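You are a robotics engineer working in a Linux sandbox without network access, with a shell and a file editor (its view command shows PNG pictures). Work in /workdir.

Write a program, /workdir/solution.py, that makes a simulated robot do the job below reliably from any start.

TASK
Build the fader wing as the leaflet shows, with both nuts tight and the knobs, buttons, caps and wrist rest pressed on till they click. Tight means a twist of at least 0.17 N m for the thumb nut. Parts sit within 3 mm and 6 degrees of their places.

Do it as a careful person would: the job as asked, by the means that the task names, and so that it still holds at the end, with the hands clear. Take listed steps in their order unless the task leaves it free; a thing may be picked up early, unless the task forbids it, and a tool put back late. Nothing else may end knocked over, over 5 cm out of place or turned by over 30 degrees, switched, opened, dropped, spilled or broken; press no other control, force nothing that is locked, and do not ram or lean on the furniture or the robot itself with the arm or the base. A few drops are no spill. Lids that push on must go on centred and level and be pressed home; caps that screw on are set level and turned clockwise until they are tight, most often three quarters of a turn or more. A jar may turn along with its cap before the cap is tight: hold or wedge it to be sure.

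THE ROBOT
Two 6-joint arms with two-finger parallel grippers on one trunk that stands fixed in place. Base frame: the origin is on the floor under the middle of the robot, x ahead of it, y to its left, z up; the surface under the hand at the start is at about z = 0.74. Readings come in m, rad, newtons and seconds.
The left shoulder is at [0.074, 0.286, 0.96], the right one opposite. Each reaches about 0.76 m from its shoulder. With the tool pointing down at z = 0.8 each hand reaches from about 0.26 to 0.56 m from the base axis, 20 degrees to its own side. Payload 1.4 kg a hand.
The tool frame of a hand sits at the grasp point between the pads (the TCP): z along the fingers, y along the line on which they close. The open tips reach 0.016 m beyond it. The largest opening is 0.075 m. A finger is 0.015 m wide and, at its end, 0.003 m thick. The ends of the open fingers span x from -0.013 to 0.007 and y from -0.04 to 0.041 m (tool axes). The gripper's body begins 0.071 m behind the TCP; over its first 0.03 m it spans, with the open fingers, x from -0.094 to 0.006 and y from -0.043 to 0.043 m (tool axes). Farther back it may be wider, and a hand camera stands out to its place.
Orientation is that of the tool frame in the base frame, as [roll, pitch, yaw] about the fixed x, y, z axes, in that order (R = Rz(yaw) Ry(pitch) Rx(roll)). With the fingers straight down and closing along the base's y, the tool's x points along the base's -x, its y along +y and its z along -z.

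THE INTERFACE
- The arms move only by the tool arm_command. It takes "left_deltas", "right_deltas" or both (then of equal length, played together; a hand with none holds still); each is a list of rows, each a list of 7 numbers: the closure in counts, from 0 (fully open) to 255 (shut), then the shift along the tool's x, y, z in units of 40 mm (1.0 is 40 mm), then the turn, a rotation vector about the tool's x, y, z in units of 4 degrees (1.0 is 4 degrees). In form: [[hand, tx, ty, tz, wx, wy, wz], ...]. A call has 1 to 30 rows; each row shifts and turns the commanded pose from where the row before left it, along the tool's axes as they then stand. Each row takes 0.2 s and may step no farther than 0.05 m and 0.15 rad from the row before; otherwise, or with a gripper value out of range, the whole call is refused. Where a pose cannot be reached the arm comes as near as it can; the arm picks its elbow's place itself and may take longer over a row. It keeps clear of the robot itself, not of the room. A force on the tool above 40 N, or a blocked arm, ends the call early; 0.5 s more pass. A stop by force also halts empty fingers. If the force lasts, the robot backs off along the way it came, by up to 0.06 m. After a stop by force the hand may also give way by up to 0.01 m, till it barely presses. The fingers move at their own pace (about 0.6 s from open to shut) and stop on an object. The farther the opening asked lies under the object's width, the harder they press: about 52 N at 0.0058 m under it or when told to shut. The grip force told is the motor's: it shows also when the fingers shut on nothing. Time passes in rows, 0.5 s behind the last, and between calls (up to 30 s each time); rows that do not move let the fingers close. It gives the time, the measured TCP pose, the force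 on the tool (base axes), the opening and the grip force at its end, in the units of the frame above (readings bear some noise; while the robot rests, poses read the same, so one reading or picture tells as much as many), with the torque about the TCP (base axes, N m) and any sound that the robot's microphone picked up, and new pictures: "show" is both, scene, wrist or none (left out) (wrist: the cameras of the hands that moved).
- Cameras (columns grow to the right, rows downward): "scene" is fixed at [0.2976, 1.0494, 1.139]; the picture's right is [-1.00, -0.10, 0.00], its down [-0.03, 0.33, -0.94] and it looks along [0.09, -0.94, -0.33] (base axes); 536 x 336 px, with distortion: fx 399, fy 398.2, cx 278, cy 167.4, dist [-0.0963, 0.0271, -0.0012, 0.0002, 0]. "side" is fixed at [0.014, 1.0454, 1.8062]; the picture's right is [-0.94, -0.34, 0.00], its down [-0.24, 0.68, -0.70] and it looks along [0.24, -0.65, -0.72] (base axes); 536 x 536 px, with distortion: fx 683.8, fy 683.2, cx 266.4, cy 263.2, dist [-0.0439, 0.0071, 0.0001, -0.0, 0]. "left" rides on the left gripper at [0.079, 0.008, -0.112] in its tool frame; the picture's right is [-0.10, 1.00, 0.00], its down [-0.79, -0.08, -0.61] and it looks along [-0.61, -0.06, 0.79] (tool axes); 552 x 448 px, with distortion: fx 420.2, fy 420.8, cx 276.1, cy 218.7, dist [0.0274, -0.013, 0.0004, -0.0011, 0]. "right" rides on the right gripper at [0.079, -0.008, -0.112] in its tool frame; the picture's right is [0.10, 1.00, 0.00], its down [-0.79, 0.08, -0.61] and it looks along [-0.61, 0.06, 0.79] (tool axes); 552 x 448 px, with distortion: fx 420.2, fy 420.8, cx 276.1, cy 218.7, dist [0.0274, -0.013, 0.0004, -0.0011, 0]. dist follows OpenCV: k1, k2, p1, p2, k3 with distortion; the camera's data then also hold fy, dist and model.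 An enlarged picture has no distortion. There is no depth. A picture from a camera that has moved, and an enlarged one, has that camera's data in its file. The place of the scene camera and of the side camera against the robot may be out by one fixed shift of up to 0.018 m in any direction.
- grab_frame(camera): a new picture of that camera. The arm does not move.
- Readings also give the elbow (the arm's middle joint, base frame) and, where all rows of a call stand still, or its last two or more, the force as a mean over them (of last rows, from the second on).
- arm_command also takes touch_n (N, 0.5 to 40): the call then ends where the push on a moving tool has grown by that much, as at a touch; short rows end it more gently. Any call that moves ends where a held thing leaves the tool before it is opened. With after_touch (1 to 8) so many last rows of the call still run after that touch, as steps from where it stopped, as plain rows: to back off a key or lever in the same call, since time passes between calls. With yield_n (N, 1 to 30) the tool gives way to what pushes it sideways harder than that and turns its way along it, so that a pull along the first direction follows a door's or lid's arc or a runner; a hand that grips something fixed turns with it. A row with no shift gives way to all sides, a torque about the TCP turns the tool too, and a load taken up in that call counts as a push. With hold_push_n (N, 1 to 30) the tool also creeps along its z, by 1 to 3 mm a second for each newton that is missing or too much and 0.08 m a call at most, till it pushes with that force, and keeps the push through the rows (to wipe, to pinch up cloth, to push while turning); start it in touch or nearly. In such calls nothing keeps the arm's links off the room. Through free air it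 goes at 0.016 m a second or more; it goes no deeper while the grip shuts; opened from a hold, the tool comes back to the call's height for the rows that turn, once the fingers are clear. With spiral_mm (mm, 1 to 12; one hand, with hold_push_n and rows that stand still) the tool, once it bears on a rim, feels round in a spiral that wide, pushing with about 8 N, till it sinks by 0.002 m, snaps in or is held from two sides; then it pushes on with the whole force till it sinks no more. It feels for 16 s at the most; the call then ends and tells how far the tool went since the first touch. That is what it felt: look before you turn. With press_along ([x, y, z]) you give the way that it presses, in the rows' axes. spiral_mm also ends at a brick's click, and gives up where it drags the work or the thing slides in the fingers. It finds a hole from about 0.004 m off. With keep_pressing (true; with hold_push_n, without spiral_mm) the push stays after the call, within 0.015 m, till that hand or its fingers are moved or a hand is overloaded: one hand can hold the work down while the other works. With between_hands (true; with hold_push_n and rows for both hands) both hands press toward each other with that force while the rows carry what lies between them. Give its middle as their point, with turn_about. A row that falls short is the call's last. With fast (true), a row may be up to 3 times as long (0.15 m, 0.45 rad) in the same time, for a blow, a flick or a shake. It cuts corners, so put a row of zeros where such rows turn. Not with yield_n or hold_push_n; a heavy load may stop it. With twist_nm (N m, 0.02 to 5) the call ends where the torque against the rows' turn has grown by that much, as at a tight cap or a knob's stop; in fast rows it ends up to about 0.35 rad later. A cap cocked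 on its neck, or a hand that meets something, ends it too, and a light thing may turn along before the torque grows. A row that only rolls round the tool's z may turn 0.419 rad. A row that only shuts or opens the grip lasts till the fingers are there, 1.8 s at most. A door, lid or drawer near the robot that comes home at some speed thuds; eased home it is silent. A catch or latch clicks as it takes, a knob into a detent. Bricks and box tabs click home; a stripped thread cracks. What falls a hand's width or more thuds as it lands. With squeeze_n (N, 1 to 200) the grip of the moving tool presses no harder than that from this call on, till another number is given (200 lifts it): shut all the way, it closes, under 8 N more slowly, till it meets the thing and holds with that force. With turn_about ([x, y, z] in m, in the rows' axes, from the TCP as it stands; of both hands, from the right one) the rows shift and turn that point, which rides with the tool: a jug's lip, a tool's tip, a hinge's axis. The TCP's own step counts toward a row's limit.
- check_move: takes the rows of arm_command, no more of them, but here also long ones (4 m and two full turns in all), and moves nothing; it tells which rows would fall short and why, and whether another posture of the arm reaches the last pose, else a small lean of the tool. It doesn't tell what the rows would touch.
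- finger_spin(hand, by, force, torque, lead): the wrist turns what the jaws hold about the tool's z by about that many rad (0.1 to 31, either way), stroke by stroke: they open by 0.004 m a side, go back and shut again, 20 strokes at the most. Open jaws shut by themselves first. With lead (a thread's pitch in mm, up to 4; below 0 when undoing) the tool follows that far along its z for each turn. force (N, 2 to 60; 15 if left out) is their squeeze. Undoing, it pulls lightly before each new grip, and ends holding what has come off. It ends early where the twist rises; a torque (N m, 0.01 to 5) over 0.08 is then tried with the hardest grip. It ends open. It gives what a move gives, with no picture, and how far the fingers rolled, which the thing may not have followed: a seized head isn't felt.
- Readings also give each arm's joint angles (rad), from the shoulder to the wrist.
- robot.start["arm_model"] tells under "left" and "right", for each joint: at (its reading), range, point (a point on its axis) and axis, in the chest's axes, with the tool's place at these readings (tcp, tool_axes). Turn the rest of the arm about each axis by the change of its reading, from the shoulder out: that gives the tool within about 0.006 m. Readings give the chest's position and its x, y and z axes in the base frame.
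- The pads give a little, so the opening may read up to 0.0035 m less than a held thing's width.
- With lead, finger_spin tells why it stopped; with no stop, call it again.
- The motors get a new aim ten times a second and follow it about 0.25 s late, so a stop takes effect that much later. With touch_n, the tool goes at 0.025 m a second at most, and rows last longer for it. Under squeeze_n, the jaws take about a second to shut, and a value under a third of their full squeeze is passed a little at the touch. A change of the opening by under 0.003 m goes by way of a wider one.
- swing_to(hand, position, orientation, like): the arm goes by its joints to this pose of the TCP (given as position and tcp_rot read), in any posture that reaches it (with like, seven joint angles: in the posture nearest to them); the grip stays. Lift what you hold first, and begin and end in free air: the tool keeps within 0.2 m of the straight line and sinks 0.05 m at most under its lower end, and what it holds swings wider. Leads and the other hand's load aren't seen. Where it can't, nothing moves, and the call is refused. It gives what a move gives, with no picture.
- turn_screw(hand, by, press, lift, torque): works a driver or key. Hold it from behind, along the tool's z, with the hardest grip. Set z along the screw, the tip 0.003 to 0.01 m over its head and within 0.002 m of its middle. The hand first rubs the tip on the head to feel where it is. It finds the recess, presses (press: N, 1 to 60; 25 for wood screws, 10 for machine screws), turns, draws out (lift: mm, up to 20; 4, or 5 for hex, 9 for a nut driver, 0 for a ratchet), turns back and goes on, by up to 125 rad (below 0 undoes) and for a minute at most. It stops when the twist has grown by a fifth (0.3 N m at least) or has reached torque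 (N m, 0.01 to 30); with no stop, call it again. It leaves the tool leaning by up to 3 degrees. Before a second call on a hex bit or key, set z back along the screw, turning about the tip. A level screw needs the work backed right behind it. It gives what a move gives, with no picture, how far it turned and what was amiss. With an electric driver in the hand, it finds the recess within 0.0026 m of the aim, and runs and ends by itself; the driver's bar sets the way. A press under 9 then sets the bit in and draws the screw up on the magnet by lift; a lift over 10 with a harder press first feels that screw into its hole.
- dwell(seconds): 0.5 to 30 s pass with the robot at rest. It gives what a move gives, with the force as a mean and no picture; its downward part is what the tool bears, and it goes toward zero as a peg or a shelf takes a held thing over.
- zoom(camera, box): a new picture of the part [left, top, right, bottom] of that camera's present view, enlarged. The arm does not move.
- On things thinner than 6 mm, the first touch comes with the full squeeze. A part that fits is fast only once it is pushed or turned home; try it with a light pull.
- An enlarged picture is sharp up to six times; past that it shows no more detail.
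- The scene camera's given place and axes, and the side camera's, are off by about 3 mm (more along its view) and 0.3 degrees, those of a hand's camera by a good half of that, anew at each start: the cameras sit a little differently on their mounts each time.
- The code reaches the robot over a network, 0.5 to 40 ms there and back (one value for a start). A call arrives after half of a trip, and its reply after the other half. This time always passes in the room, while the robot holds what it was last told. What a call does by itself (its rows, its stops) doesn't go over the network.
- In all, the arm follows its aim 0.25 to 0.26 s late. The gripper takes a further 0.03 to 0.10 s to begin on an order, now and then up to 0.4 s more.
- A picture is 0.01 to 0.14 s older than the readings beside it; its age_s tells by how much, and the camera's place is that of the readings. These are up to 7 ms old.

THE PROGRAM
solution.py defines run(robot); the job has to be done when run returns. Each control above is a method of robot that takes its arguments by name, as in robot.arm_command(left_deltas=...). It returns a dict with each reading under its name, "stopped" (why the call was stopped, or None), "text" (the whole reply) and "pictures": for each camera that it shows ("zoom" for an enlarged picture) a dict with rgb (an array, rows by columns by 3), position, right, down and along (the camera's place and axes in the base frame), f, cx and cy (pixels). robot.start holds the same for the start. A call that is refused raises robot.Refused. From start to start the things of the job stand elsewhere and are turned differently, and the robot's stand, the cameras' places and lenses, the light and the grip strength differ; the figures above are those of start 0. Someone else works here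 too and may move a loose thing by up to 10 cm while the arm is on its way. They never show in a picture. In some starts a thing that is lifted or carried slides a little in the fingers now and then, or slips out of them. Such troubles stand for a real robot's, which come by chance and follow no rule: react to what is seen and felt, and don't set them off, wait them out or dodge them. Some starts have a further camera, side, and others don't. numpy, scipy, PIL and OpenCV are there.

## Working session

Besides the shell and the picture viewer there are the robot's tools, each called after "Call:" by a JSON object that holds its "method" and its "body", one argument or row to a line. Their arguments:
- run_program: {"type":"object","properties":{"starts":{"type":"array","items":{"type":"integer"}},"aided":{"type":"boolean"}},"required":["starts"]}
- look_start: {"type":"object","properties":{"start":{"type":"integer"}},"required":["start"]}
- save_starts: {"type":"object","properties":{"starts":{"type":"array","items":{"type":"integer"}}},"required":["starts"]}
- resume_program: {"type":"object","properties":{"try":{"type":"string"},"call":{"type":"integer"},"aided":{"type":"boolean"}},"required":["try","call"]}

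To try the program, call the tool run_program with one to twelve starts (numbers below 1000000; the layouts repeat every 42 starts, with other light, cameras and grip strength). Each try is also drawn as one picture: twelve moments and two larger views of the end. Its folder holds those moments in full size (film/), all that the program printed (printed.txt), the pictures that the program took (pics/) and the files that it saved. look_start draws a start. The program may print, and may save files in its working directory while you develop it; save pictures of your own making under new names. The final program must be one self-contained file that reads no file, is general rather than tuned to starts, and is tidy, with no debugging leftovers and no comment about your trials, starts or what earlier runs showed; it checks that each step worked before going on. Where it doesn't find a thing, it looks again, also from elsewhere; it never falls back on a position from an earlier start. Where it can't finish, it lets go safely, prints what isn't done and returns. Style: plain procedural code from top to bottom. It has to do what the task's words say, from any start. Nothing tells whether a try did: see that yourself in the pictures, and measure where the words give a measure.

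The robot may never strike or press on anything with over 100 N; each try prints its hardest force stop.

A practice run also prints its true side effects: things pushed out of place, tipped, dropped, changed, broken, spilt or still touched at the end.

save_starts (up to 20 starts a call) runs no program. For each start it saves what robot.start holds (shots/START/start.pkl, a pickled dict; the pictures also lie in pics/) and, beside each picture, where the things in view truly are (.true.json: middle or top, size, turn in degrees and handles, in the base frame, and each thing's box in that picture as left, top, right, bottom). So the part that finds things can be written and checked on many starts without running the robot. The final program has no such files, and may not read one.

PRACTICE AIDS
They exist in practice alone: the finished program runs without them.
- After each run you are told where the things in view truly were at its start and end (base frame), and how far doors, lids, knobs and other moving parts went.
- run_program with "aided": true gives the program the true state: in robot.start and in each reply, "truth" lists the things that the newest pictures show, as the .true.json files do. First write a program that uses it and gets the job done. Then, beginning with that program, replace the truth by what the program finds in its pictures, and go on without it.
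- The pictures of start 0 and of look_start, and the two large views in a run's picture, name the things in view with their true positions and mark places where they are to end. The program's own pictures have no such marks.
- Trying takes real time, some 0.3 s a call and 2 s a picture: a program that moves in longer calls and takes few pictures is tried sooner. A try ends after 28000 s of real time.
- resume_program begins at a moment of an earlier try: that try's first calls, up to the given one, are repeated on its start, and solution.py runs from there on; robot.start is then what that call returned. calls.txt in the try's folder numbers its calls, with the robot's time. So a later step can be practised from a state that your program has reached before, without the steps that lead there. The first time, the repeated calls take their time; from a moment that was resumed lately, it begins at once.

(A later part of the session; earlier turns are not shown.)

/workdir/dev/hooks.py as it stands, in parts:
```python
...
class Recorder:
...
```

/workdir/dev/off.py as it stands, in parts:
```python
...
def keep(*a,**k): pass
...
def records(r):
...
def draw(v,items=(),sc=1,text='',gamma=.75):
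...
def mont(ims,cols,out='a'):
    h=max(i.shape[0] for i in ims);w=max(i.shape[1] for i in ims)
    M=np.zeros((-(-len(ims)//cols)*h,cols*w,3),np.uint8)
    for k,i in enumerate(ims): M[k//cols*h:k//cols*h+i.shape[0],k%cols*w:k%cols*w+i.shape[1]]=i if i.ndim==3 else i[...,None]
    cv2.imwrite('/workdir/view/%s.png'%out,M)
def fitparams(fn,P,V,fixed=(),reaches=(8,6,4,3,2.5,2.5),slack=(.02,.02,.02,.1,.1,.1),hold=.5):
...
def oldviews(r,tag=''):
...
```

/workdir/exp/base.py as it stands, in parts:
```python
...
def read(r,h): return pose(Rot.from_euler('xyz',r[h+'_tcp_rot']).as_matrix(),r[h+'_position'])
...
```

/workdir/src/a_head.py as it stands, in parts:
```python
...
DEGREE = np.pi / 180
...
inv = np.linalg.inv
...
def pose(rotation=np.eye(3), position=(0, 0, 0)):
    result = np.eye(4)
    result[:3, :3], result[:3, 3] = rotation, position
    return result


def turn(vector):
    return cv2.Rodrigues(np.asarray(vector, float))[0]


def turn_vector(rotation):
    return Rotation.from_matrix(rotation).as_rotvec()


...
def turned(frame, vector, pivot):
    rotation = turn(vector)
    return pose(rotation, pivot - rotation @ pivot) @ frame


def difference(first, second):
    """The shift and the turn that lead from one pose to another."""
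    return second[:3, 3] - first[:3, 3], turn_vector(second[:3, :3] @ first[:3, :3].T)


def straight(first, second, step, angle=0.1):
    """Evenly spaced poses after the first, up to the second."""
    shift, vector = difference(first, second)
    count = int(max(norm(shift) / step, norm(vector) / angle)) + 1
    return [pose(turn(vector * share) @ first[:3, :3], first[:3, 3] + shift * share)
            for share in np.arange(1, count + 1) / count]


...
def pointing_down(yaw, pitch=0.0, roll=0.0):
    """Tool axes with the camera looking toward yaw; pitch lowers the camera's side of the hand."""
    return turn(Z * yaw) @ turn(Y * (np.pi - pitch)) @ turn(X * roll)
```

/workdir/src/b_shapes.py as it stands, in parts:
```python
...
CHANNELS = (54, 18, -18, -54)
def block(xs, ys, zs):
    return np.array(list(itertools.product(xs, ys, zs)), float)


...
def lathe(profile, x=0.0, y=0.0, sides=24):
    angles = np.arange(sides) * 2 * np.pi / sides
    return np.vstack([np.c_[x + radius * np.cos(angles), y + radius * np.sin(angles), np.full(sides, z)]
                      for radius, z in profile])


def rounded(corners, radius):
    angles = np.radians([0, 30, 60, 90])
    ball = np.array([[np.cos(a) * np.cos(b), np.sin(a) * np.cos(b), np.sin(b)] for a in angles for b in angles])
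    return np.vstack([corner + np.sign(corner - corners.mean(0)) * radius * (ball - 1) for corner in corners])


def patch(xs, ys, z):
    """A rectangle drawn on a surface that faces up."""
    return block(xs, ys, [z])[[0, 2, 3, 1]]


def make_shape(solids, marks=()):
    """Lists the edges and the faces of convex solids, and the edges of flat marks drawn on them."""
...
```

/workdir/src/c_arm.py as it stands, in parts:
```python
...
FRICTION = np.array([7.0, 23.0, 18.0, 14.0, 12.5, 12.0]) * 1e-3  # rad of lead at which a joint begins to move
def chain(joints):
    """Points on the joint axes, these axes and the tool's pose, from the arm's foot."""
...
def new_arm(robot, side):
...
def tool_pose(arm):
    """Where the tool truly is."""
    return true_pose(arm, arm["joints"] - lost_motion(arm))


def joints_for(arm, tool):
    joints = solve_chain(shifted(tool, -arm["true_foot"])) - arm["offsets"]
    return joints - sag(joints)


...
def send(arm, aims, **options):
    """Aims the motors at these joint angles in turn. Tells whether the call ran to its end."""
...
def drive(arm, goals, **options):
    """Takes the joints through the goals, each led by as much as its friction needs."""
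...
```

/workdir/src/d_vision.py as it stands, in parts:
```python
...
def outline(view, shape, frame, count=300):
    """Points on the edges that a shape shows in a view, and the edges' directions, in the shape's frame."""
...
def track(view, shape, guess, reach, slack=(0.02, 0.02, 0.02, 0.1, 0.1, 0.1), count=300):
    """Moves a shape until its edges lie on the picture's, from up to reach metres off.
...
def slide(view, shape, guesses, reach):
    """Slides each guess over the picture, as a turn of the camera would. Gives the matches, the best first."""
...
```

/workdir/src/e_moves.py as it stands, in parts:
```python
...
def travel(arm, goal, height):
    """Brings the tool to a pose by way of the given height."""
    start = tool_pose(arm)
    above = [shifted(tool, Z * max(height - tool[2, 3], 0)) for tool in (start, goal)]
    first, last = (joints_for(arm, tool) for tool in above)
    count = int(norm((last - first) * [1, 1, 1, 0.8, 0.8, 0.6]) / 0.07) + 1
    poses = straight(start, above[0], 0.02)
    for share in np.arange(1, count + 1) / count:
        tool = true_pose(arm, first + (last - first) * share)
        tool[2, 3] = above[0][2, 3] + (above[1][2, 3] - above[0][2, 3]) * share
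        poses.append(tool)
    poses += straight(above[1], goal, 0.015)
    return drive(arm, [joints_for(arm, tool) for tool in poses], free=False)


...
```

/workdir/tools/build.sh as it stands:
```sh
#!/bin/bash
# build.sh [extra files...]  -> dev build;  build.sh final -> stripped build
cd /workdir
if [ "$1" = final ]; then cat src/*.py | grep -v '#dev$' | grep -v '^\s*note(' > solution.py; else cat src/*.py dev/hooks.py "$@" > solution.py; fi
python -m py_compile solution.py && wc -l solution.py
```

View /workdir/view/a.png

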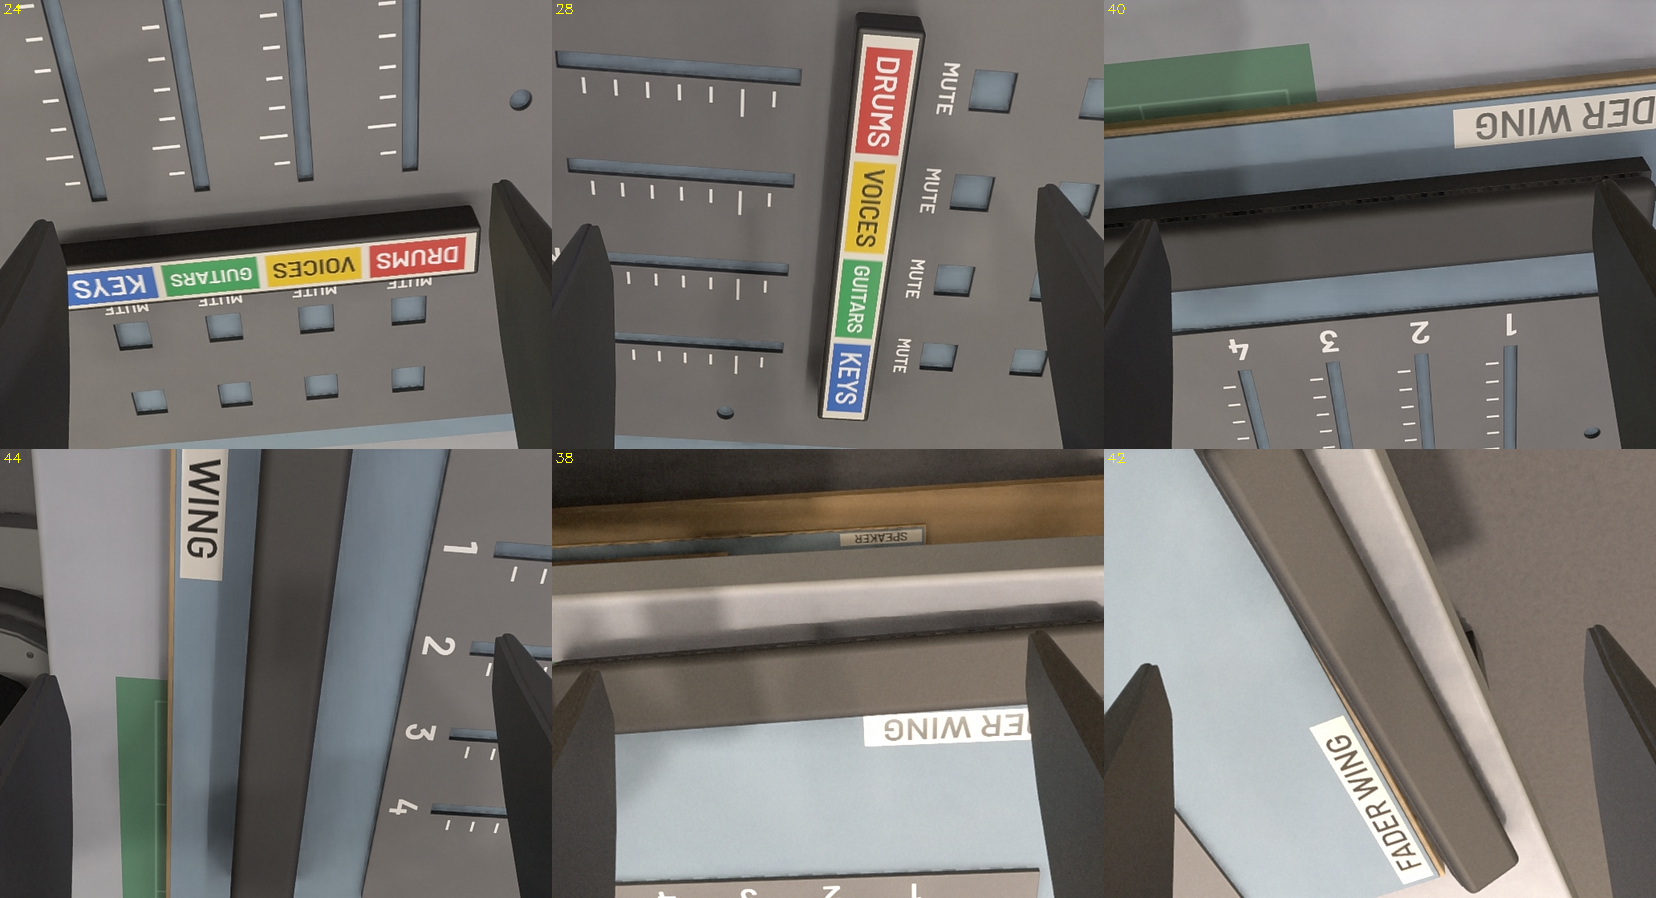

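View /workdir/view/b.png

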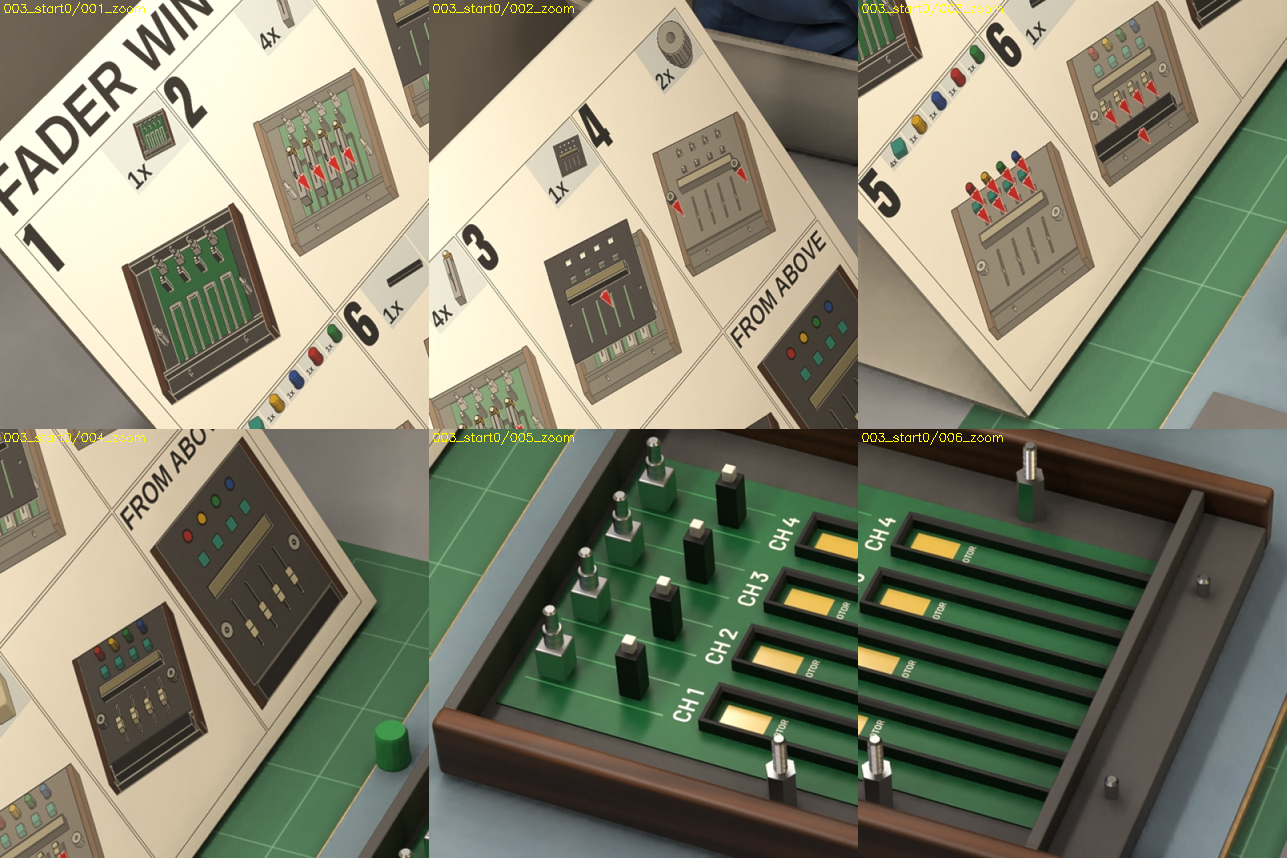

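```bash
cd /workdir && grep -n "free=" src/*.py; cat dev/x2.py; cat > dev/x4.py <<'E'
def run(robot):
    robot=Recorder(robot); arm=new_arm(robot,'left'); rng=np.random.default_rng(1)
    T=pose(pointing_down(0),(.40,.2,.86)); drive(arm,[joints_for(arm,t) for t in straight(tool_pose(arm),T,.02)])
    W=np.array([0,0,0,1,1,1.]); q0=arm['joints'].copy()
    def go(tag,aims):
        before=arm['joints'].copy(); send(arm,aims)
        keep('t',what=tag,before=before,aims=np.array(aims),after=arm['joints'].copy(),pos=arm['reply']['left_position'],ja=arm['reply']['left_joint angles'])
    go('centre',[q0]*2)
    for style in range(5):
        for k in range(10):
            goal=q0+W*rng.uniform(-.008,.008,6); F=FRICTION*W
            first,last=goal-2.3*F,goal+F
            if style==0: aims=[first]*3+[last]*3
            if style==1: aims=[first]*2+list(np.linspace(goal-.3*F,last,3))+[last]*2
            if style==2: aims=[first]*2+list(np.linspace(goal-.3*F,last,8))+[last]*2
            if style==3: aims=[first-2*F]*3+[last-F*x for x in(1.6,.8,.4,.2,.1,0,0)]
            if style==4: aims=[goal+F*x for x in np.repeat([2,-1.7,1.5,-1.4,1.3,-1.2,1.1,-1,0],2)]
            go('s%d'%style,aims)
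    for amp in(1.2,1.4,1.6,1.8,2.0,2.4):
        for s in(1,1,1,-1,-1,-1):
            q=np.where(W>0,arm['joints'],q0); go('pulse %.1f %d'%(amp,s),[q+s*amp*FRICTION*W,q,q])
    for s in(1,1,1,-1,-1,-1,1,1):
        q=arm['joints'].copy(); e=np.eye(6)[1]*s; go('j2 %d'%s,[q+e*(FRICTION[1]+x) for x in(0,.005,.01,.015,.015,.015)])
E
sed -i 's/, free=False)/)/' src/e_moves.py; tools/build.sh dev/x4.py && python tools/dry.py 0
```

```text
src/e_moves.py:15:    return drive(arm, [joints_for(arm, tool) for tool in poses], free=False)
def run(robot):
    robot=Recorder(robot); arms={s:new_arm(robot,s) for s in('left','right')}; arm=arms['left']
    C=pose(position=[*things('chassis')[0]['centre'][:2],.749])
    T=pose(pointing_down(0),C[:3,3]+[0,0,.1]); travel(arm,T,.9); q=joints_for(arm,T); out=[]
    def go(tag,amps,pic=False):
        send(arm,[q+a*FRICTION*[1,1,-1,1,-1,1] for a in amps]); v=None
        if pic:
            v=look(arm,C[:3,3]+[-.02,0,.01],.12); v={k:v[k] for k in('n','joints')}
        keep('step',what=tag,aim=arm['aim']-q,q=arm['joints']-q,v=v)
    go('init',[-1,-2,-3,-3,-3])
    for a in np.r_[np.arange(-2.75,1,.25),np.arange(1,-2.6,-.25)]: go('ramp',[a,a],True)
    for d in(2,4):
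        go('step',[d]*2); go('wait',[d]*4); go('step',[-d]*2); go('wait',[-d]*4)
    for n in(4,8,16,28):
        go('slow%d'%n,list(np.linspace(-2,2,n))+[2]*2); go('slow%d'%n,list(np.linspace(2,-2,n))+[-2]*2)
610 solution.py
start 0 calls 96 rows 702 pics 0
```

Call:
{"method": "run_program", "body": {
  "starts": [0,13,9],
  "aided": true
}}

```text
start 0: the program ran to its end; ended at 193 s after 96 calls; force stops 0; side effects: none; picture: runs/014_start0/film.png
truly, at the start (base frame, m): fader wing chassis middle [0.39, 0.18, 0.775], turned -90.0 degrees; face plate middle [0.425, 0.45, 0.758], turned -90.0 degrees; motor fader middle [0.475, 0.005, 0.768], turned -88.0 degrees; motor fader middle [0.465, -0.279, 0.759], turned 71.0 degrees; motor fader middle [0.579, -0.201, 0.759], turned -175.0 degrees; motor fader middle [0.474, -0.147, 0.768], turned 93.0 degrees; wrist rest middle [0.238, 0.448, 0.759], turned 88.0 degrees; fader cap middle [0.203, -0.089, 0.747], turned 30.0 degrees; mute button middle [0.377, -0.288, 0.746], turned 91.0 degrees; green knob middle [0.542, 0.066, 0.758], turned 139.0 degrees; fader cap middle [0.486, -0.195, 0.756], turned -175.0 degrees; mute button middle [0.204, 0.151, 0.746], turned 92.0 degrees; red knob middle [0.199, -0.188, 0.749], turned 101.0 degrees; fader cap middle [0.375, -0.105, 0.756], turned -82.0 degrees; mute button middle [0.535, -0.057, 0.755], turned 6.0 degrees; blue knob middle [0.204, 0.043, 0.749], turned 126.0 degrees
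truly, at the end (base frame, m): fader wing chassis middle [0.39, 0.18, 0.775], turned -90.0 degrees; face plate middle [0.425, 0.45, 0.758], turned -90.0 degrees; motor fader middle [0.475, 0.005, 0.768], turned -88.0 degrees; motor fader middle [0.465, -0.279, 0.759], turned 71.0 degrees; motor fader middle [0.579, -0.201, 0.759], turned -175.0 degrees; motor fader middle [0.474, -0.147, 0.768], turned 93.0 degrees; wrist rest middle [0.238, 0.448, 0.759], turned 88.0 degrees; fader cap middle [0.203, -0.089, 0.747], turned 30.0 degrees; mute button middle [0.377, -0.288, 0.746], turned 91.0 degrees; green knob middle [0.542, 0.066, 0.758], turned 139.0 degrees; fader cap middle [0.486, -0.195, 0.756], turned -175.0 degrees; mute button middle [0.204, 0.151, 0.746], turned 92.0 degrees; red knob middle [0.199, -0.188, 0.749], turned 101.0 degrees; fader cap middle [0.375, -0.105, 0.756], turned -82.0 degrees; mute button middle [0.535, -0.057, 0.755], turned 6.0 degrees; blue knob middle [0.204, 0.043, 0.749], turned 126.0 degrees

start 13: the program ran to its end; ended at 192 s after 96 calls; force stops 0; side effects: none; picture: runs/014_start13/film.png
truly, at the start (base frame, m): fader wing chassis middle [0.44, 0.28, 0.775], turned -90.0 degrees; face plate middle [0.474, 0.55, 0.758], turned -90.0 degrees; motor fader middle [0.525, 0.105, 0.768], turned -88.0 degrees; motor fader middle [0.525, 0.05, 0.768], turned -93.0 degrees; motor fader middle [0.479, -0.102, 0.768], turned -83.0 degrees; motor fader middle [0.554, -0.059, 0.768], turned -83.0 degrees; wrist rest middle [0.321, 0.55, 0.759], turned -90.0 degrees; fader cap middle [0.675, 0.02, 0.747], turned 77.0 degrees; mute button middle [0.479, -0.163, 0.746], turned -163.0 degrees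; green knob middle [0.261, 0.14, 0.749], turned 110.0 degrees; fader cap middle [0.25, -0.08, 0.747], turned 51.0 degrees; mute button middle [0.26, -0.027, 0.746], turned 174.0 degrees; red knob middle [0.405, -0.195, 0.749], turned -149.0 degrees; fader cap middle [0.365, -0.201, 0.747], turned -113.0 degrees; mute button middle [0.263, 0.056, 0.746], turned -133.0 degrees; blue knob middle [0.271, 0.272, 0.749], turned -113.0 degrees
truly, at the end (base frame, m): fader wing chassis middle [0.44, 0.28, 0.775], turned -90.0 degrees; face plate middle [0.474, 0.55, 0.758], turned -90.0 degrees; motor fader middle [0.525, 0.105, 0.768], turned -88.0 degrees; motor fader middle [0.525, 0.05, 0.768], turned -93.0 degrees; motor fader middle [0.479, -0.102, 0.768], turned -83.0 degrees; motor fader middle [0.554, -0.059, 0.768], turned -83.0 degrees; wrist rest middle [0.321, 0.55, 0.759], turned -90.0 degrees; fader cap middle [0.675, 0.02, 0.747], turned 77.0 degrees; mute button middle [0.479, -0.163, 0.746], turned -163.0 degrees; green knob middle [0.261, 0.14, 0.749], turned 110.0 degrees; fader cap middle [0.25, -0.08, 0.747], turned 51.0 degrees; mute button middle [0.26, -0.027, 0.746], turned 174.0 degrees; red knob middle [0.405, -0.195, 0.749], turned -149.0 degrees; fader cap middle [0.365, -0.201, 0.747], turned -113.0 degrees; mute button middle [0.263, 0.056, 0.746], turned -133.0 degrees; blue knob middle [0.271, 0.272, 0.749], turned -113.0 degrees

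start 9: the program ran to its end; ended at 190 s after 96 calls; force stops 0; side effects: none; picture: runs/014_start9/film.png
truly, at the start (base frame, m): fader wing chassis middle [0.44, 0.23, 0.775], turned -90.0 degrees; face plate middle [0.474, 0.5, 0.758], turned -90.0 degrees; motor fader middle [0.525, 0.055, 0.768], turned -88.0 degrees; motor fader middle [0.525, 0.0, 0.768], turned -93.0 degrees; motor fader middle [0.525, -0.055, 0.768], turned -89.0 degrees; motor fader middle [0.525, -0.11, 0.768], turned -92.0 degrees; wrist rest middle [0.321, 0.5, 0.759], turned -90.0 degrees; fader cap middle [0.64, 0.005, 0.747], turned 20.0 degrees; mute button middle [0.249, -0.171, 0.746], turned 122.0 degrees; green knob middle [0.248, 0.145, 0.749], turned 43.0 degrees; fader cap middle [0.596, 0.154, 0.756], turned -174.0 degrees; mute button middle [0.428, -0.093, 0.755], turned -95.0 degrees; red knob middle [0.487, -0.23, 0.749], turned -167.0 degrees; fader cap middle [0.289, -0.236, 0.747], turned -42.0 degrees; mute button middle [0.331, -0.144, 0.755], turned -8.0 degrees; blue knob middle [0.267, -0.066, 0.749], turned -19.0 degrees
truly, at the end (base frame, m): fader wing chassis middle [0.44, 0.23, 0.775], turned -90.0 degrees; face plate middle [0.474, 0.5, 0.758], turned -90.0 degrees; motor fader middle [0.525, 0.055, 0.768], turned -88.0 degrees; motor fader middle [0.525, 0.0, 0.768], turned -93.0 degrees; motor fader middle [0.525, -0.055, 0.768], turned -89.0 degrees; motor fader middle [0.525, -0.11, 0.768], turned -92.0 degrees; wrist rest middle [0.321, 0.5, 0.759], turned -90.0 degrees; fader cap middle [0.64, 0.005, 0.747], turned 20.0 degrees; mute button middle [0.249, -0.171, 0.746], turned 122.0 degrees; green knob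 middle [0.248, 0.145, 0.749], turned 43.0 degrees; fader cap middle [0.596, 0.154, 0.756], turned -174.0 degrees; mute button middle [0.428, -0.093, 0.755], turned -95.0 degrees; red knob middle [0.487, -0.23, 0.749], turned -167.0 degrees; fader cap middle [0.289, -0.236, 0.747], turned -42.0 degrees; mute button middle [0.331, -0.144, 0.755], turned -8.0 degrees; blue knob middle [0.267, -0.066, 0.749], turned -19.0 degrees
```

```bash
cd /workdir; python - <<'E'
exec(open('/workdir/dev/off.py').read())
for r in ('014_start0','014_start13','014_start9'):
    R=[e for e in records(r) if e['kind']=='t']; print(r)
    for s in range(5):
        E=[e for e in R if e['what']=='s%d'%s]
        L=np.array([e['aims'][-1]-e['after'] for e in E])*1000
        P=np.array([chain(e['aims'][-1])[2][:3,3]-chain(e['after'])[2][:3,3] for e in E])*1000
        print(' s',s,'lead',L.mean(0),'sd',L.std(0),'pos sd',np.round(P.std(0)*10))
    if r.endswith('0'):
      for e in R:
        if e['what'][0] in 'pj': print(' ',e['what'],(e['after']-e['before'])*1000,(chain(e['after'])[2][:3,3]-chain(e['before'])[2][:3,3])*1000)
E
```

```text
014_start0
 s 0 lead [ 0.5  1.7 -1.8 13.1 10.2 10.3] sd [0.8 0.7 0.8 2.1 1.8 2.4] pos sd [5. 2. 2.]
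 s 1 lead [ 0.3  1.7 -1.6 12.1 13.  10.2] sd [0.4 0.6 0.9 1.8 1.2 1.8] pos sd [4. 2. 1.]
 s 2 lead [-1.2  1.3 -1.8 15.5 11.6  5.6] sd [0.5 0.7 0.9 2.1 1.9 2.3] pos sd [5. 4. 2.]
 s 3 lead [-2.2 -0.1 -2.8 18.1 14.   4.9] sd [0.6 0.9 1.3 3.1 1.3 1.7] pos sd [5. 2. 3.]
 s 4 lead [-1.1  0.2 -5.4  3.9  2.1 -6.1] sd [0.7 1.  1.2 3.2 1.5 2. ] pos sd [7. 3. 1.]
  pulse 1.2 1 [ 2.2 -0.2  0.3 -0.6  2.   2.2] [ 0.2  0.5 -0. ]
  pulse 1.2 1 [-0.2 -0.4  1.5 -1.1  0.   0.8] [-0.2  0.  -0.2]
  pulse 1.2 1 [-0.6  1.1 -1.6  1.4  0.3  3.6] [-0.  -0.1  0. ]
  pulse 1.2 -1 [-1.3  0.6 -0.9  0.8 -1.9  0.7] [ 0.  -0.1 -0. ]
  pulse 1.2 -1 [ 0.9 -0.3  0.5 -0.2 -0.  -1.1] [0.  0.3 0. ]
  pulse 1.2 -1 [-0.1 -1.5  2.  -2.4 -0.5 -0.1] [0.1 0.  0. ]
  pulse 1.4 1 [-1.   0.9 -1.2  1.3  0.3  4. ] [-0.1 -0.2 -0. ]
  pulse 1.4 1 [ 1.1 -0.   0.1 -0.1  0.   3.1] [0.1 0.5 0. ]
  pulse 1.4 1 [ 0.6  1.  -1.5  1.3  0.3  5.6] [ 0.1  0.4 -0. ]
  pulse 1.4 -1 [ 0.2 -0.1  0.1 -0.1  0.   0.2] [0.  0.1 0. ]
  pulse 1.4 -1 [0. 0. 0. 0. 0. 0.] [0. 0. 0.]
  pulse 1.4 -1 [ 0.6  0.2 -0.3  0.1  0.   0.6] [0.1 0.2 0. ]
  pulse 1.6 1 [-0.3 -1.3  1.9 -1.6 -0.2  5.7] [-0.1  0.2 -0. ]
  pulse 1.6 1 [ 0.6  0.5 -1.1  1.4  0.3  7.6] [-0.   0.5  0.1]
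  pulse 1.6 1 [-0.4 -0.3  0.5 -0.2  0.   5.6] [-0.1  0.1  0. ]
  pulse 1.6 -1 [ 0.2 -0.1  0.1 -0.1  0.   0.2] [ 0.   0.1 -0. ]
  pulse 1.6 -1 [-0.5  0.2  0.3 -4.4 -0.8 -0.5] [ 0.9 -0.3 -0.3]
  pulse 1.6 -1 [ 0.1 -1.9  2.7 -2.7 -0.4  0.1] [-0.   0.1 -0. ]
  pulse 1.8 1 [-0.1 -0.   0.1 -0.1  0.1  5.9] [0.  0.2 0. ]
  pulse 1.8 1 [ 0.3  2.3 -2.4  2.   0.5  9.3] [ 0.1  0.4 -0.2]
  pulse 1.8 1 [ 0.3 -0.2  0.3 -0.2  0.1  4.3] [0.  0.3 0. ]
  pulse 1.8 -1 [-0.6  0.1 -0.6 -4.4 -0.9  1.4] [ 1.2 -0.3 -0.1]
  pulse 1.8 -1 [-0.3 -1.2  1.7 -4.  -2.7 -0.3] [ 0.6  0.2 -0.1]
  pulse 1.8 -1 [ 0.7  1.1 -0.9 -2.9 -1.5  0.7] [ 1.   0.3 -0.3]
  pulse 2.0 1 [ 0.4 -0.  -0.   1.7  1.5  7.4] [-0.4  0.3  0.1]
  pulse 2.0 1 [-0.6 -0.7  0.5  1.1  0.3  6.4] [-0.4  0.1  0.2]
  pulse 2.0 1 [-0.1  0.1 -0.3  2.   0.5  6.9] [-0.4  0.3  0.1]
  pulse 2.0 -1 [ 0.   0.   0.  -4.8 -1.8  2. ] [ 1.2  0.1 -0.2]
  pulse 2.0 -1 [-0.5 -0.   0.5 -5.1 -2.8 -0.5] [ 1.1  0.  -0.3]
  pulse 2.0 -1 [-0.  -0.5  1.  -4.5 -0.7 -0. ] [ 0.8 -0.1 -0.2]
  pulse 2.4 1 [ 0.7  0.2 -0.7  0.4  0.2  7.7] [0.2 0.5 0.1]
  pulse 2.4 1 [-0.5 -0.4  0.6 -0.5  1.3  8.5] [-0.1 -0.  -0. ]
  pulse 2.4 1 [-0.6  0.8 -1.   1.8  2.5  6.4] [-0.3 -0.3 -0. ]
  pulse 2.4 -1 [ -0.9  -1.1   1.4 -10.5  -6.5   0.1] [ 2.3  0.2 -0.3]
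  pulse 2.4 -1 [ 1.5  0.1 -0.4 -7.4 -3.1  0.6] [ 2.1  0.6 -0.2]
  pulse 2.4 -1 [-0.6  0.6 -0.7 -7.5 -3.2 -0.5] [ 2.  -0.2 -0.3]
  j2 1 [ 0.5 19.5 -2.9  3.9 -2.   0.3] [-1.8  1.  -6. ]
  j2 1 [-0.4 19.   4.1 -1.9  0.1  0.5] [-2.9  0.6 -7.4]
  j2 1 [ 0.5 20.7  3.1  0.5 -0.5 -0.5] [-3.4  1.1 -7.6]
  j2 -1 [  0.  -18.1   3.9  -4.2   1.3  -1. ] [ 1.7 -0.7  5.2]
  j2 -1 [  0.6 -13.8  -0.8   1.4   0.1   1.6] [ 1.5 -0.1  4.9]
  j2 -1 [ -0.2 -12.1   0.5  -0.4  -0.8  -1.2] [ 1.2 -0.3  4. ]
  j2 1 [ 0.3 19.9  0.9  1.4  0.2  1.2] [-2.7  0.8 -6.9]
  j2 1 [-0.6 17.2 -1.2  2.4 -1.4 -0.7] [-2.1  0.5 -5.5]
014_start13
 s 0 lead [ 1.6  0.7  0.1 12.4 11.8 11.6] sd [0.5 0.7 0.9 3.1 2.  1.9] pos sd [7. 2. 1.]
 s 1 lead [ 1.8  0.9 -0.6  9.5 12.9 12.4] sd [0.7 0.6 0.9 2.7 2.1 2.4] pos sd [6. 3. 1.]
 s 2 lead [ 1.   0.  -0.6 12.5 14.  10.5] sd [0.6 1.1 0.9 2.6 1.6 1.3] pos sd [6. 3. 3.]
 s 3 lead [ 0.1 -0.5 -2.8 16.7 15.3  7.4] sd [0.6 0.4 0.9 2.3 1.3 0.7] pos sd [4. 3. 3.]
 s 4 lead [ 1.5 -0.5 -4.8  4.6  2.5 -2.3] sd [0.6 0.6 1.1 2.9 0.7 1.1] pos sd [7. 3. 1.]
014_start9
 s 0 lead [ 1.3  1.8 -0.1  8.8 11.1 11.6] sd [0.8 0.9 1.5 3.4 2.8 2.3] pos sd [7. 6. 2.]
 s 1 lead [ 1.4  1.9  0.5  7.7 11.6 13.4] sd [0.7 0.6 1.  3.  2.2 1.7] pos sd [6. 3. 1.]
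 s 2 lead [ 0.3  1.9 -1.9 12.5 12.9  8.9] sd [1.3 0.7 1.4 3.3 2.8 3.1] pos sd [7. 4. 4.]
 s 3 lead [ 0.1  0.7 -3.3 15.  14.6  7.8] sd [1.  0.7 0.9 1.9 2.3 1.2] pos sd [4. 3. 2.]
 s 4 lead [ 0.4  0.3 -4.8  7.6  1.5 -3. ] sd [1.  0.4 1.2 2.3 1.2 1.8] pos sd [4. 4. 2.]
```

```bash
cd /workdir && ls runs/014_start0; sed -n 1,6p runs/014_start0/calls.txt | cut -c1-400; python - <<'E'
exec(open('/workdir/dev/off.py').read())
R=records('014_start0'); print([e for e in R if e['kind']=='call'][5]['r']['text'][:1200])
for r in ('014_start0','014_start13'):
  R=[e for e in records(r) if e['kind']=='t']
  for dec in (9,2,3):
    aim=R[0]['aims'][-1]; T=chain(aim)[2]; out={}
    for e in R[1:51]:
        for a in e['aims']:
            s=inv(chain(aim)[2])@chain(a)[2]; aim=a
            T=T@pose(turn(np.round(turn_vector(s[:3,:3])/(4*DEGREE),dec)*4*DEGREE),np.round(s[:3,3]/.04,dec)*.04)
        out.setdefault(e['what'],[]).append(np.r_[difference(chain(e['after'])[2],T)]*1000)
    print(r,dec)
    for k,v in out.items(): print('  ',k,np.mean(v,0),np.std(v,0))
E
```

```text
calls.txt
film
film.png
log.pkl
pics
printed.txt
solution.py
1 3.4 s arm_command
2 4.3 s arm_command
3 6.1 s arm_command
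4 7.8 s arm_command
5 9.6 s arm_command
6 11.3 s arm_command
time_s: 11.3
left_position: [0.4037, 0.201, 0.8644]
left_tcp_rot: [-3.136, 0.016, 3.133]
left_ft_force: [-1.0, 0.3, -0.9]
left_mean force: [-0.23, 0.06, 0.01]
left_moment: [0.03, -0.11, 0.03]
left_gripper_width: 0.0751
left_grip_force: 0.1
left_joint angles: [0.25, 0.546, 0.0, 1.588, 0.99, 1.571, 0.243]
left_elbow: [0.2118, 0.2611, 1.1858]
right_position: [0.3288, -0.2167, 0.9708]
right_tcp_rot: [3.13, -0.002, -3.14]
right_ft_force: [-0.9, -0.1, -0.2]
right_mean force: [0.41, 0.2, 0.13]
right_moment: [0.01, 0.01, -0.04]
right_gripper_width: 0.0751
right_grip_force: 0.1
right_joint angles: [0.255, 0.195, 0.0, 1.648, 1.297, 1.559, 0.253]
right_elbow: [0.1289, -0.2819, 1.2189]
left joints allow a turn about the tool's z of: [2.269, -1.745]
chest position: [0.0002, 0.0, 0.96]
chest axes: [[1.0, 0.0, 0.0], [0.0, 1.0, 0.0], [0.0, 0.0, 1.0]]
014_start0 9
   s0 [-3.  -0.4  0.4 -6.7 15.  -9.9] [0.5 0.2 0.2 1.9 1.8 2. ]
   s1 [ -3.   -0.9   0.4  -9.5  14.9 -10. ] [0.4 0.2 0.1 1.1 1.7 1.5]
   s2 [-3.8 -1.2  0.7 -7.5 17.4 -7. ] [0.5 0.4 0.2 1.7 2.1 2.3]
   s3 [-4.1 -1.9  1.5 -9.8 18.1 -7.1] [0.5 0.2 0.3 1.5 2.7 1.8]
   s4 [ 0.6 -1.2  1.2 -2.4 -0.7  4.9] [0.7 0.3 0.1 2.  2.9 1.6]
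014_start0 2
   s0 [-2.9 -0.2  0.6 -6.4 15.2 -9.8] [0.5 0.5 0.2 1.8 1.9 2. ]
   s1 [-2.4 -1.8 -0.4 -8.9 13.3 -9.1] [0.4 0.5 0.6 1.  1.7 1.6]
   s2 [-7.   1.9 -6.6  3.1  3.4 -0.3] [2.4 2.1 2.7 4.7 5.2 4.4]
   s3 [-12.8   6.4 -10.8  10.3  -6.    2.4] [1.1 1.  0.2 1.8 3.2 2.1]
   s4 [ -7.7  10.4  -9.5  22.2 -23.   14. ] [1.6 0.7 1.  1.4 2.2 1.1]
014_start0 3
   s0 [-3.  -0.3  0.5 -6.8 14.9 -9.8] [0.5 0.2 0.2 1.9 1.8 2. ]
   s1 [-2.8 -0.8  0.3 -9.7 14.8 -9.7] [0.3 0.2 0.1 1.1 1.7 1.5]
   s2 [-3.2 -1.  -0.3 -7.7 16.7 -7. ] [0.5 0.3 0.2 1.6 2.  2.2]
   s3 [ -3.2  -1.5  -0.2 -10.2  17.1  -7.4] [0.5 0.2 0.2 1.5 2.7 1.8]
   s4 [ 1.4 -0.8 -0.5 -3.  -1.5  4.6] [0.6 0.2 0.2 2.  2.9 1.6]
014_start13 9
   s0 [ -3.3  -0.    0.4  -7.9  15.6 -10.2] [0.7 0.2 0.1 2.1 3.  1.8]
   s1 [ -2.5  -0.4   0.3  -9.8  12.7 -10.8] [0.6 0.3 0.1 2.4 2.4 2.2]
   s2 [ -3.2  -0.7   0.7 -10.4  15.1  -9.7] [0.6 0.3 0.3 1.8 2.4 1. ]
   s3 [ -3.6  -1.3   1.5 -11.3  16.8  -7.6] [0.4 0.3 0.3 1.4 1.7 0.8]
   s4 [ 0.5 -0.1  1.3 -2.7 -0.1  3.8] [0.7 0.3 0.1 1.1 2.9 1.2]
014_start13 2
   s0 [ -3.2   0.8   0.5  -8.7  15.  -10.1] [0.6 0.7 0.2 2.4 3.  1.8]
   s1 [ -1.9   0.8  -0.5 -11.5  11.   -8. ] [0.6 0.3 0.6 2.3 2.5 3. ]
   s2 [-6.4  4.  -6.6 -4.6  0.7  1.9] [2.3 1.8 2.7 3.8 7.1 3.5]
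   s3 [-11.9   7.  -11.    0.8  -8.    6.7] [1.1 0.5 0.1 1.4 1.7 0.8]
   s4 [ -7.3  10.   -9.8   6.9 -25.1  14.4] [1.6 0.5 1.1 2.4 2.8 1.5]
014_start13 3
   s0 [ -3.3  -0.1   0.4  -7.9  15.6 -10.1] [0.7 0.2 0.1 2.1 3.  1.8]
   s1 [ -2.3  -0.5   0.1  -9.7  12.8 -10.7] [0.6 0.3 0.2 2.4 2.4 2.3]
   s2 [ -3.   -0.8  -0.3 -10.3  14.6  -9.5] [0.6 0.3 0.2 1.8 2.4 1. ]
   s3 [ -3.4  -1.4  -0.1 -11.3  16.1  -7.2] [0.4 0.2 0.3 1.4 1.8 0.8]
   s4 [ 0.7 -0.1 -0.3 -2.7 -0.7  4.1] [0.7 0.3 0.1 1.2 2.9 1.2]
```

```bash
cd /workdir
cat > /tmp/p.py <<'E'
exec(open('/workdir/dev/off.py').read())
def ring(x,y,r,z): return lathe([(r,z)],x,y,12)
def plate(P):
    g=type('g',(),P)
    So=[block((g.x0,g.x1),(-g.w,g.w),(0,g.t)),rounded(block((g.b0,g.b1),(-g.bw,g.bw),(0,g.h)),1.5)]
    Ma=[patch((g.l0,g.l1),(-g.lw,g.lw),g.h+.1)]+[ring(g.sx,s*90,g.sr,g.t+.1) for s in(1,-1)]
    for y in CHANNELS:
        Ma+=[patch((g.s0,g.s1),(y-g.sw,y+g.sw),g.t+.1),patch((48-g.a,48+g.a),(y-g.a,y+g.a),g.t+.1),patch((84-g.k,84+g.k),(y-g.k,y+g.k),g.t+.1),patch((g.c0,g.c1),(y-g.cw,y+g.cw),g.h+.1)]
    return So,Ma
P=dict(x0=-109.5,x1=109.5,w=106,t=2.5,b0=3.5,b1=22.5,bw=76,h=19,l0=5,l1=21,lw=74,sx=-35,sr=3.75,s0=-89,s1=-13,sw=2.7,a=6.8,k=6.8,c0=6.5,c1=19.5,cw=17)
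m=make_shape(*plate(P)); V=[]
for r in('007_start11','007_start6'):
    for v in oldviews(r,'pl')+oldviews(r,'wr'):
        t=[t for t in v['truth'] if 'plate' in t['name']][0]; T=pose(position=[*t['centre'][:2],.749]); eye=v['camera'][:3,3]
        if len(outline(v,m,T,2000)[0])<150: continue
        G=[turned(T,v['camera'][:3,2]*a,eye) for a in np.linspace(-.12,.12,9)]
        v['T'],s=max((track(v,m,g,.008,count=800) for g in slide(v,m,G,.025)[:4]),key=lambda f:f[1]); print(v['n'],s)
        if s>.5 and v['tag']=='pl': V.append(v)
m=fitparams(plate,P,V)
mont([draw(v,[(m,v['T'])]) for v in V[:6]],3)
E
python /tmp/p.py
```

```text
24 0.7913533834586466
28 0.8922495274102079
32 0.9106463878326996
36 0.801056338028169
40 0.9306122448979591
44 0.9168831168831169
48 0.9975669099756691
52 0.9099099099099099
56 0.9632183908045977
27 0.7775700934579439
30 0.8538461538461538
34 0.8038528896672504
38 1.0
{'x0': -109.5, 'x1': 109.1, 'w': 106.43, 't': 2.4, 'b0': 3.89, 'b1': 20.49, 'bw': 75.95, 'h': 19.1, 'l0': 3.92, 'l1': 20.09, 'lw': 74.05, 'sx': -35.02, 'sr': 3.76, 's0': -89.32, 's1': -12.75, 'sw': 2.94, 'a': 6.87, 'k': 6.81, 'c0': 5.28, 'c1': 18.72, 'cw': 16.5}
[0.99, 0.91, 0.95, 0.98, 0.99, 0.93, 1.0]
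```

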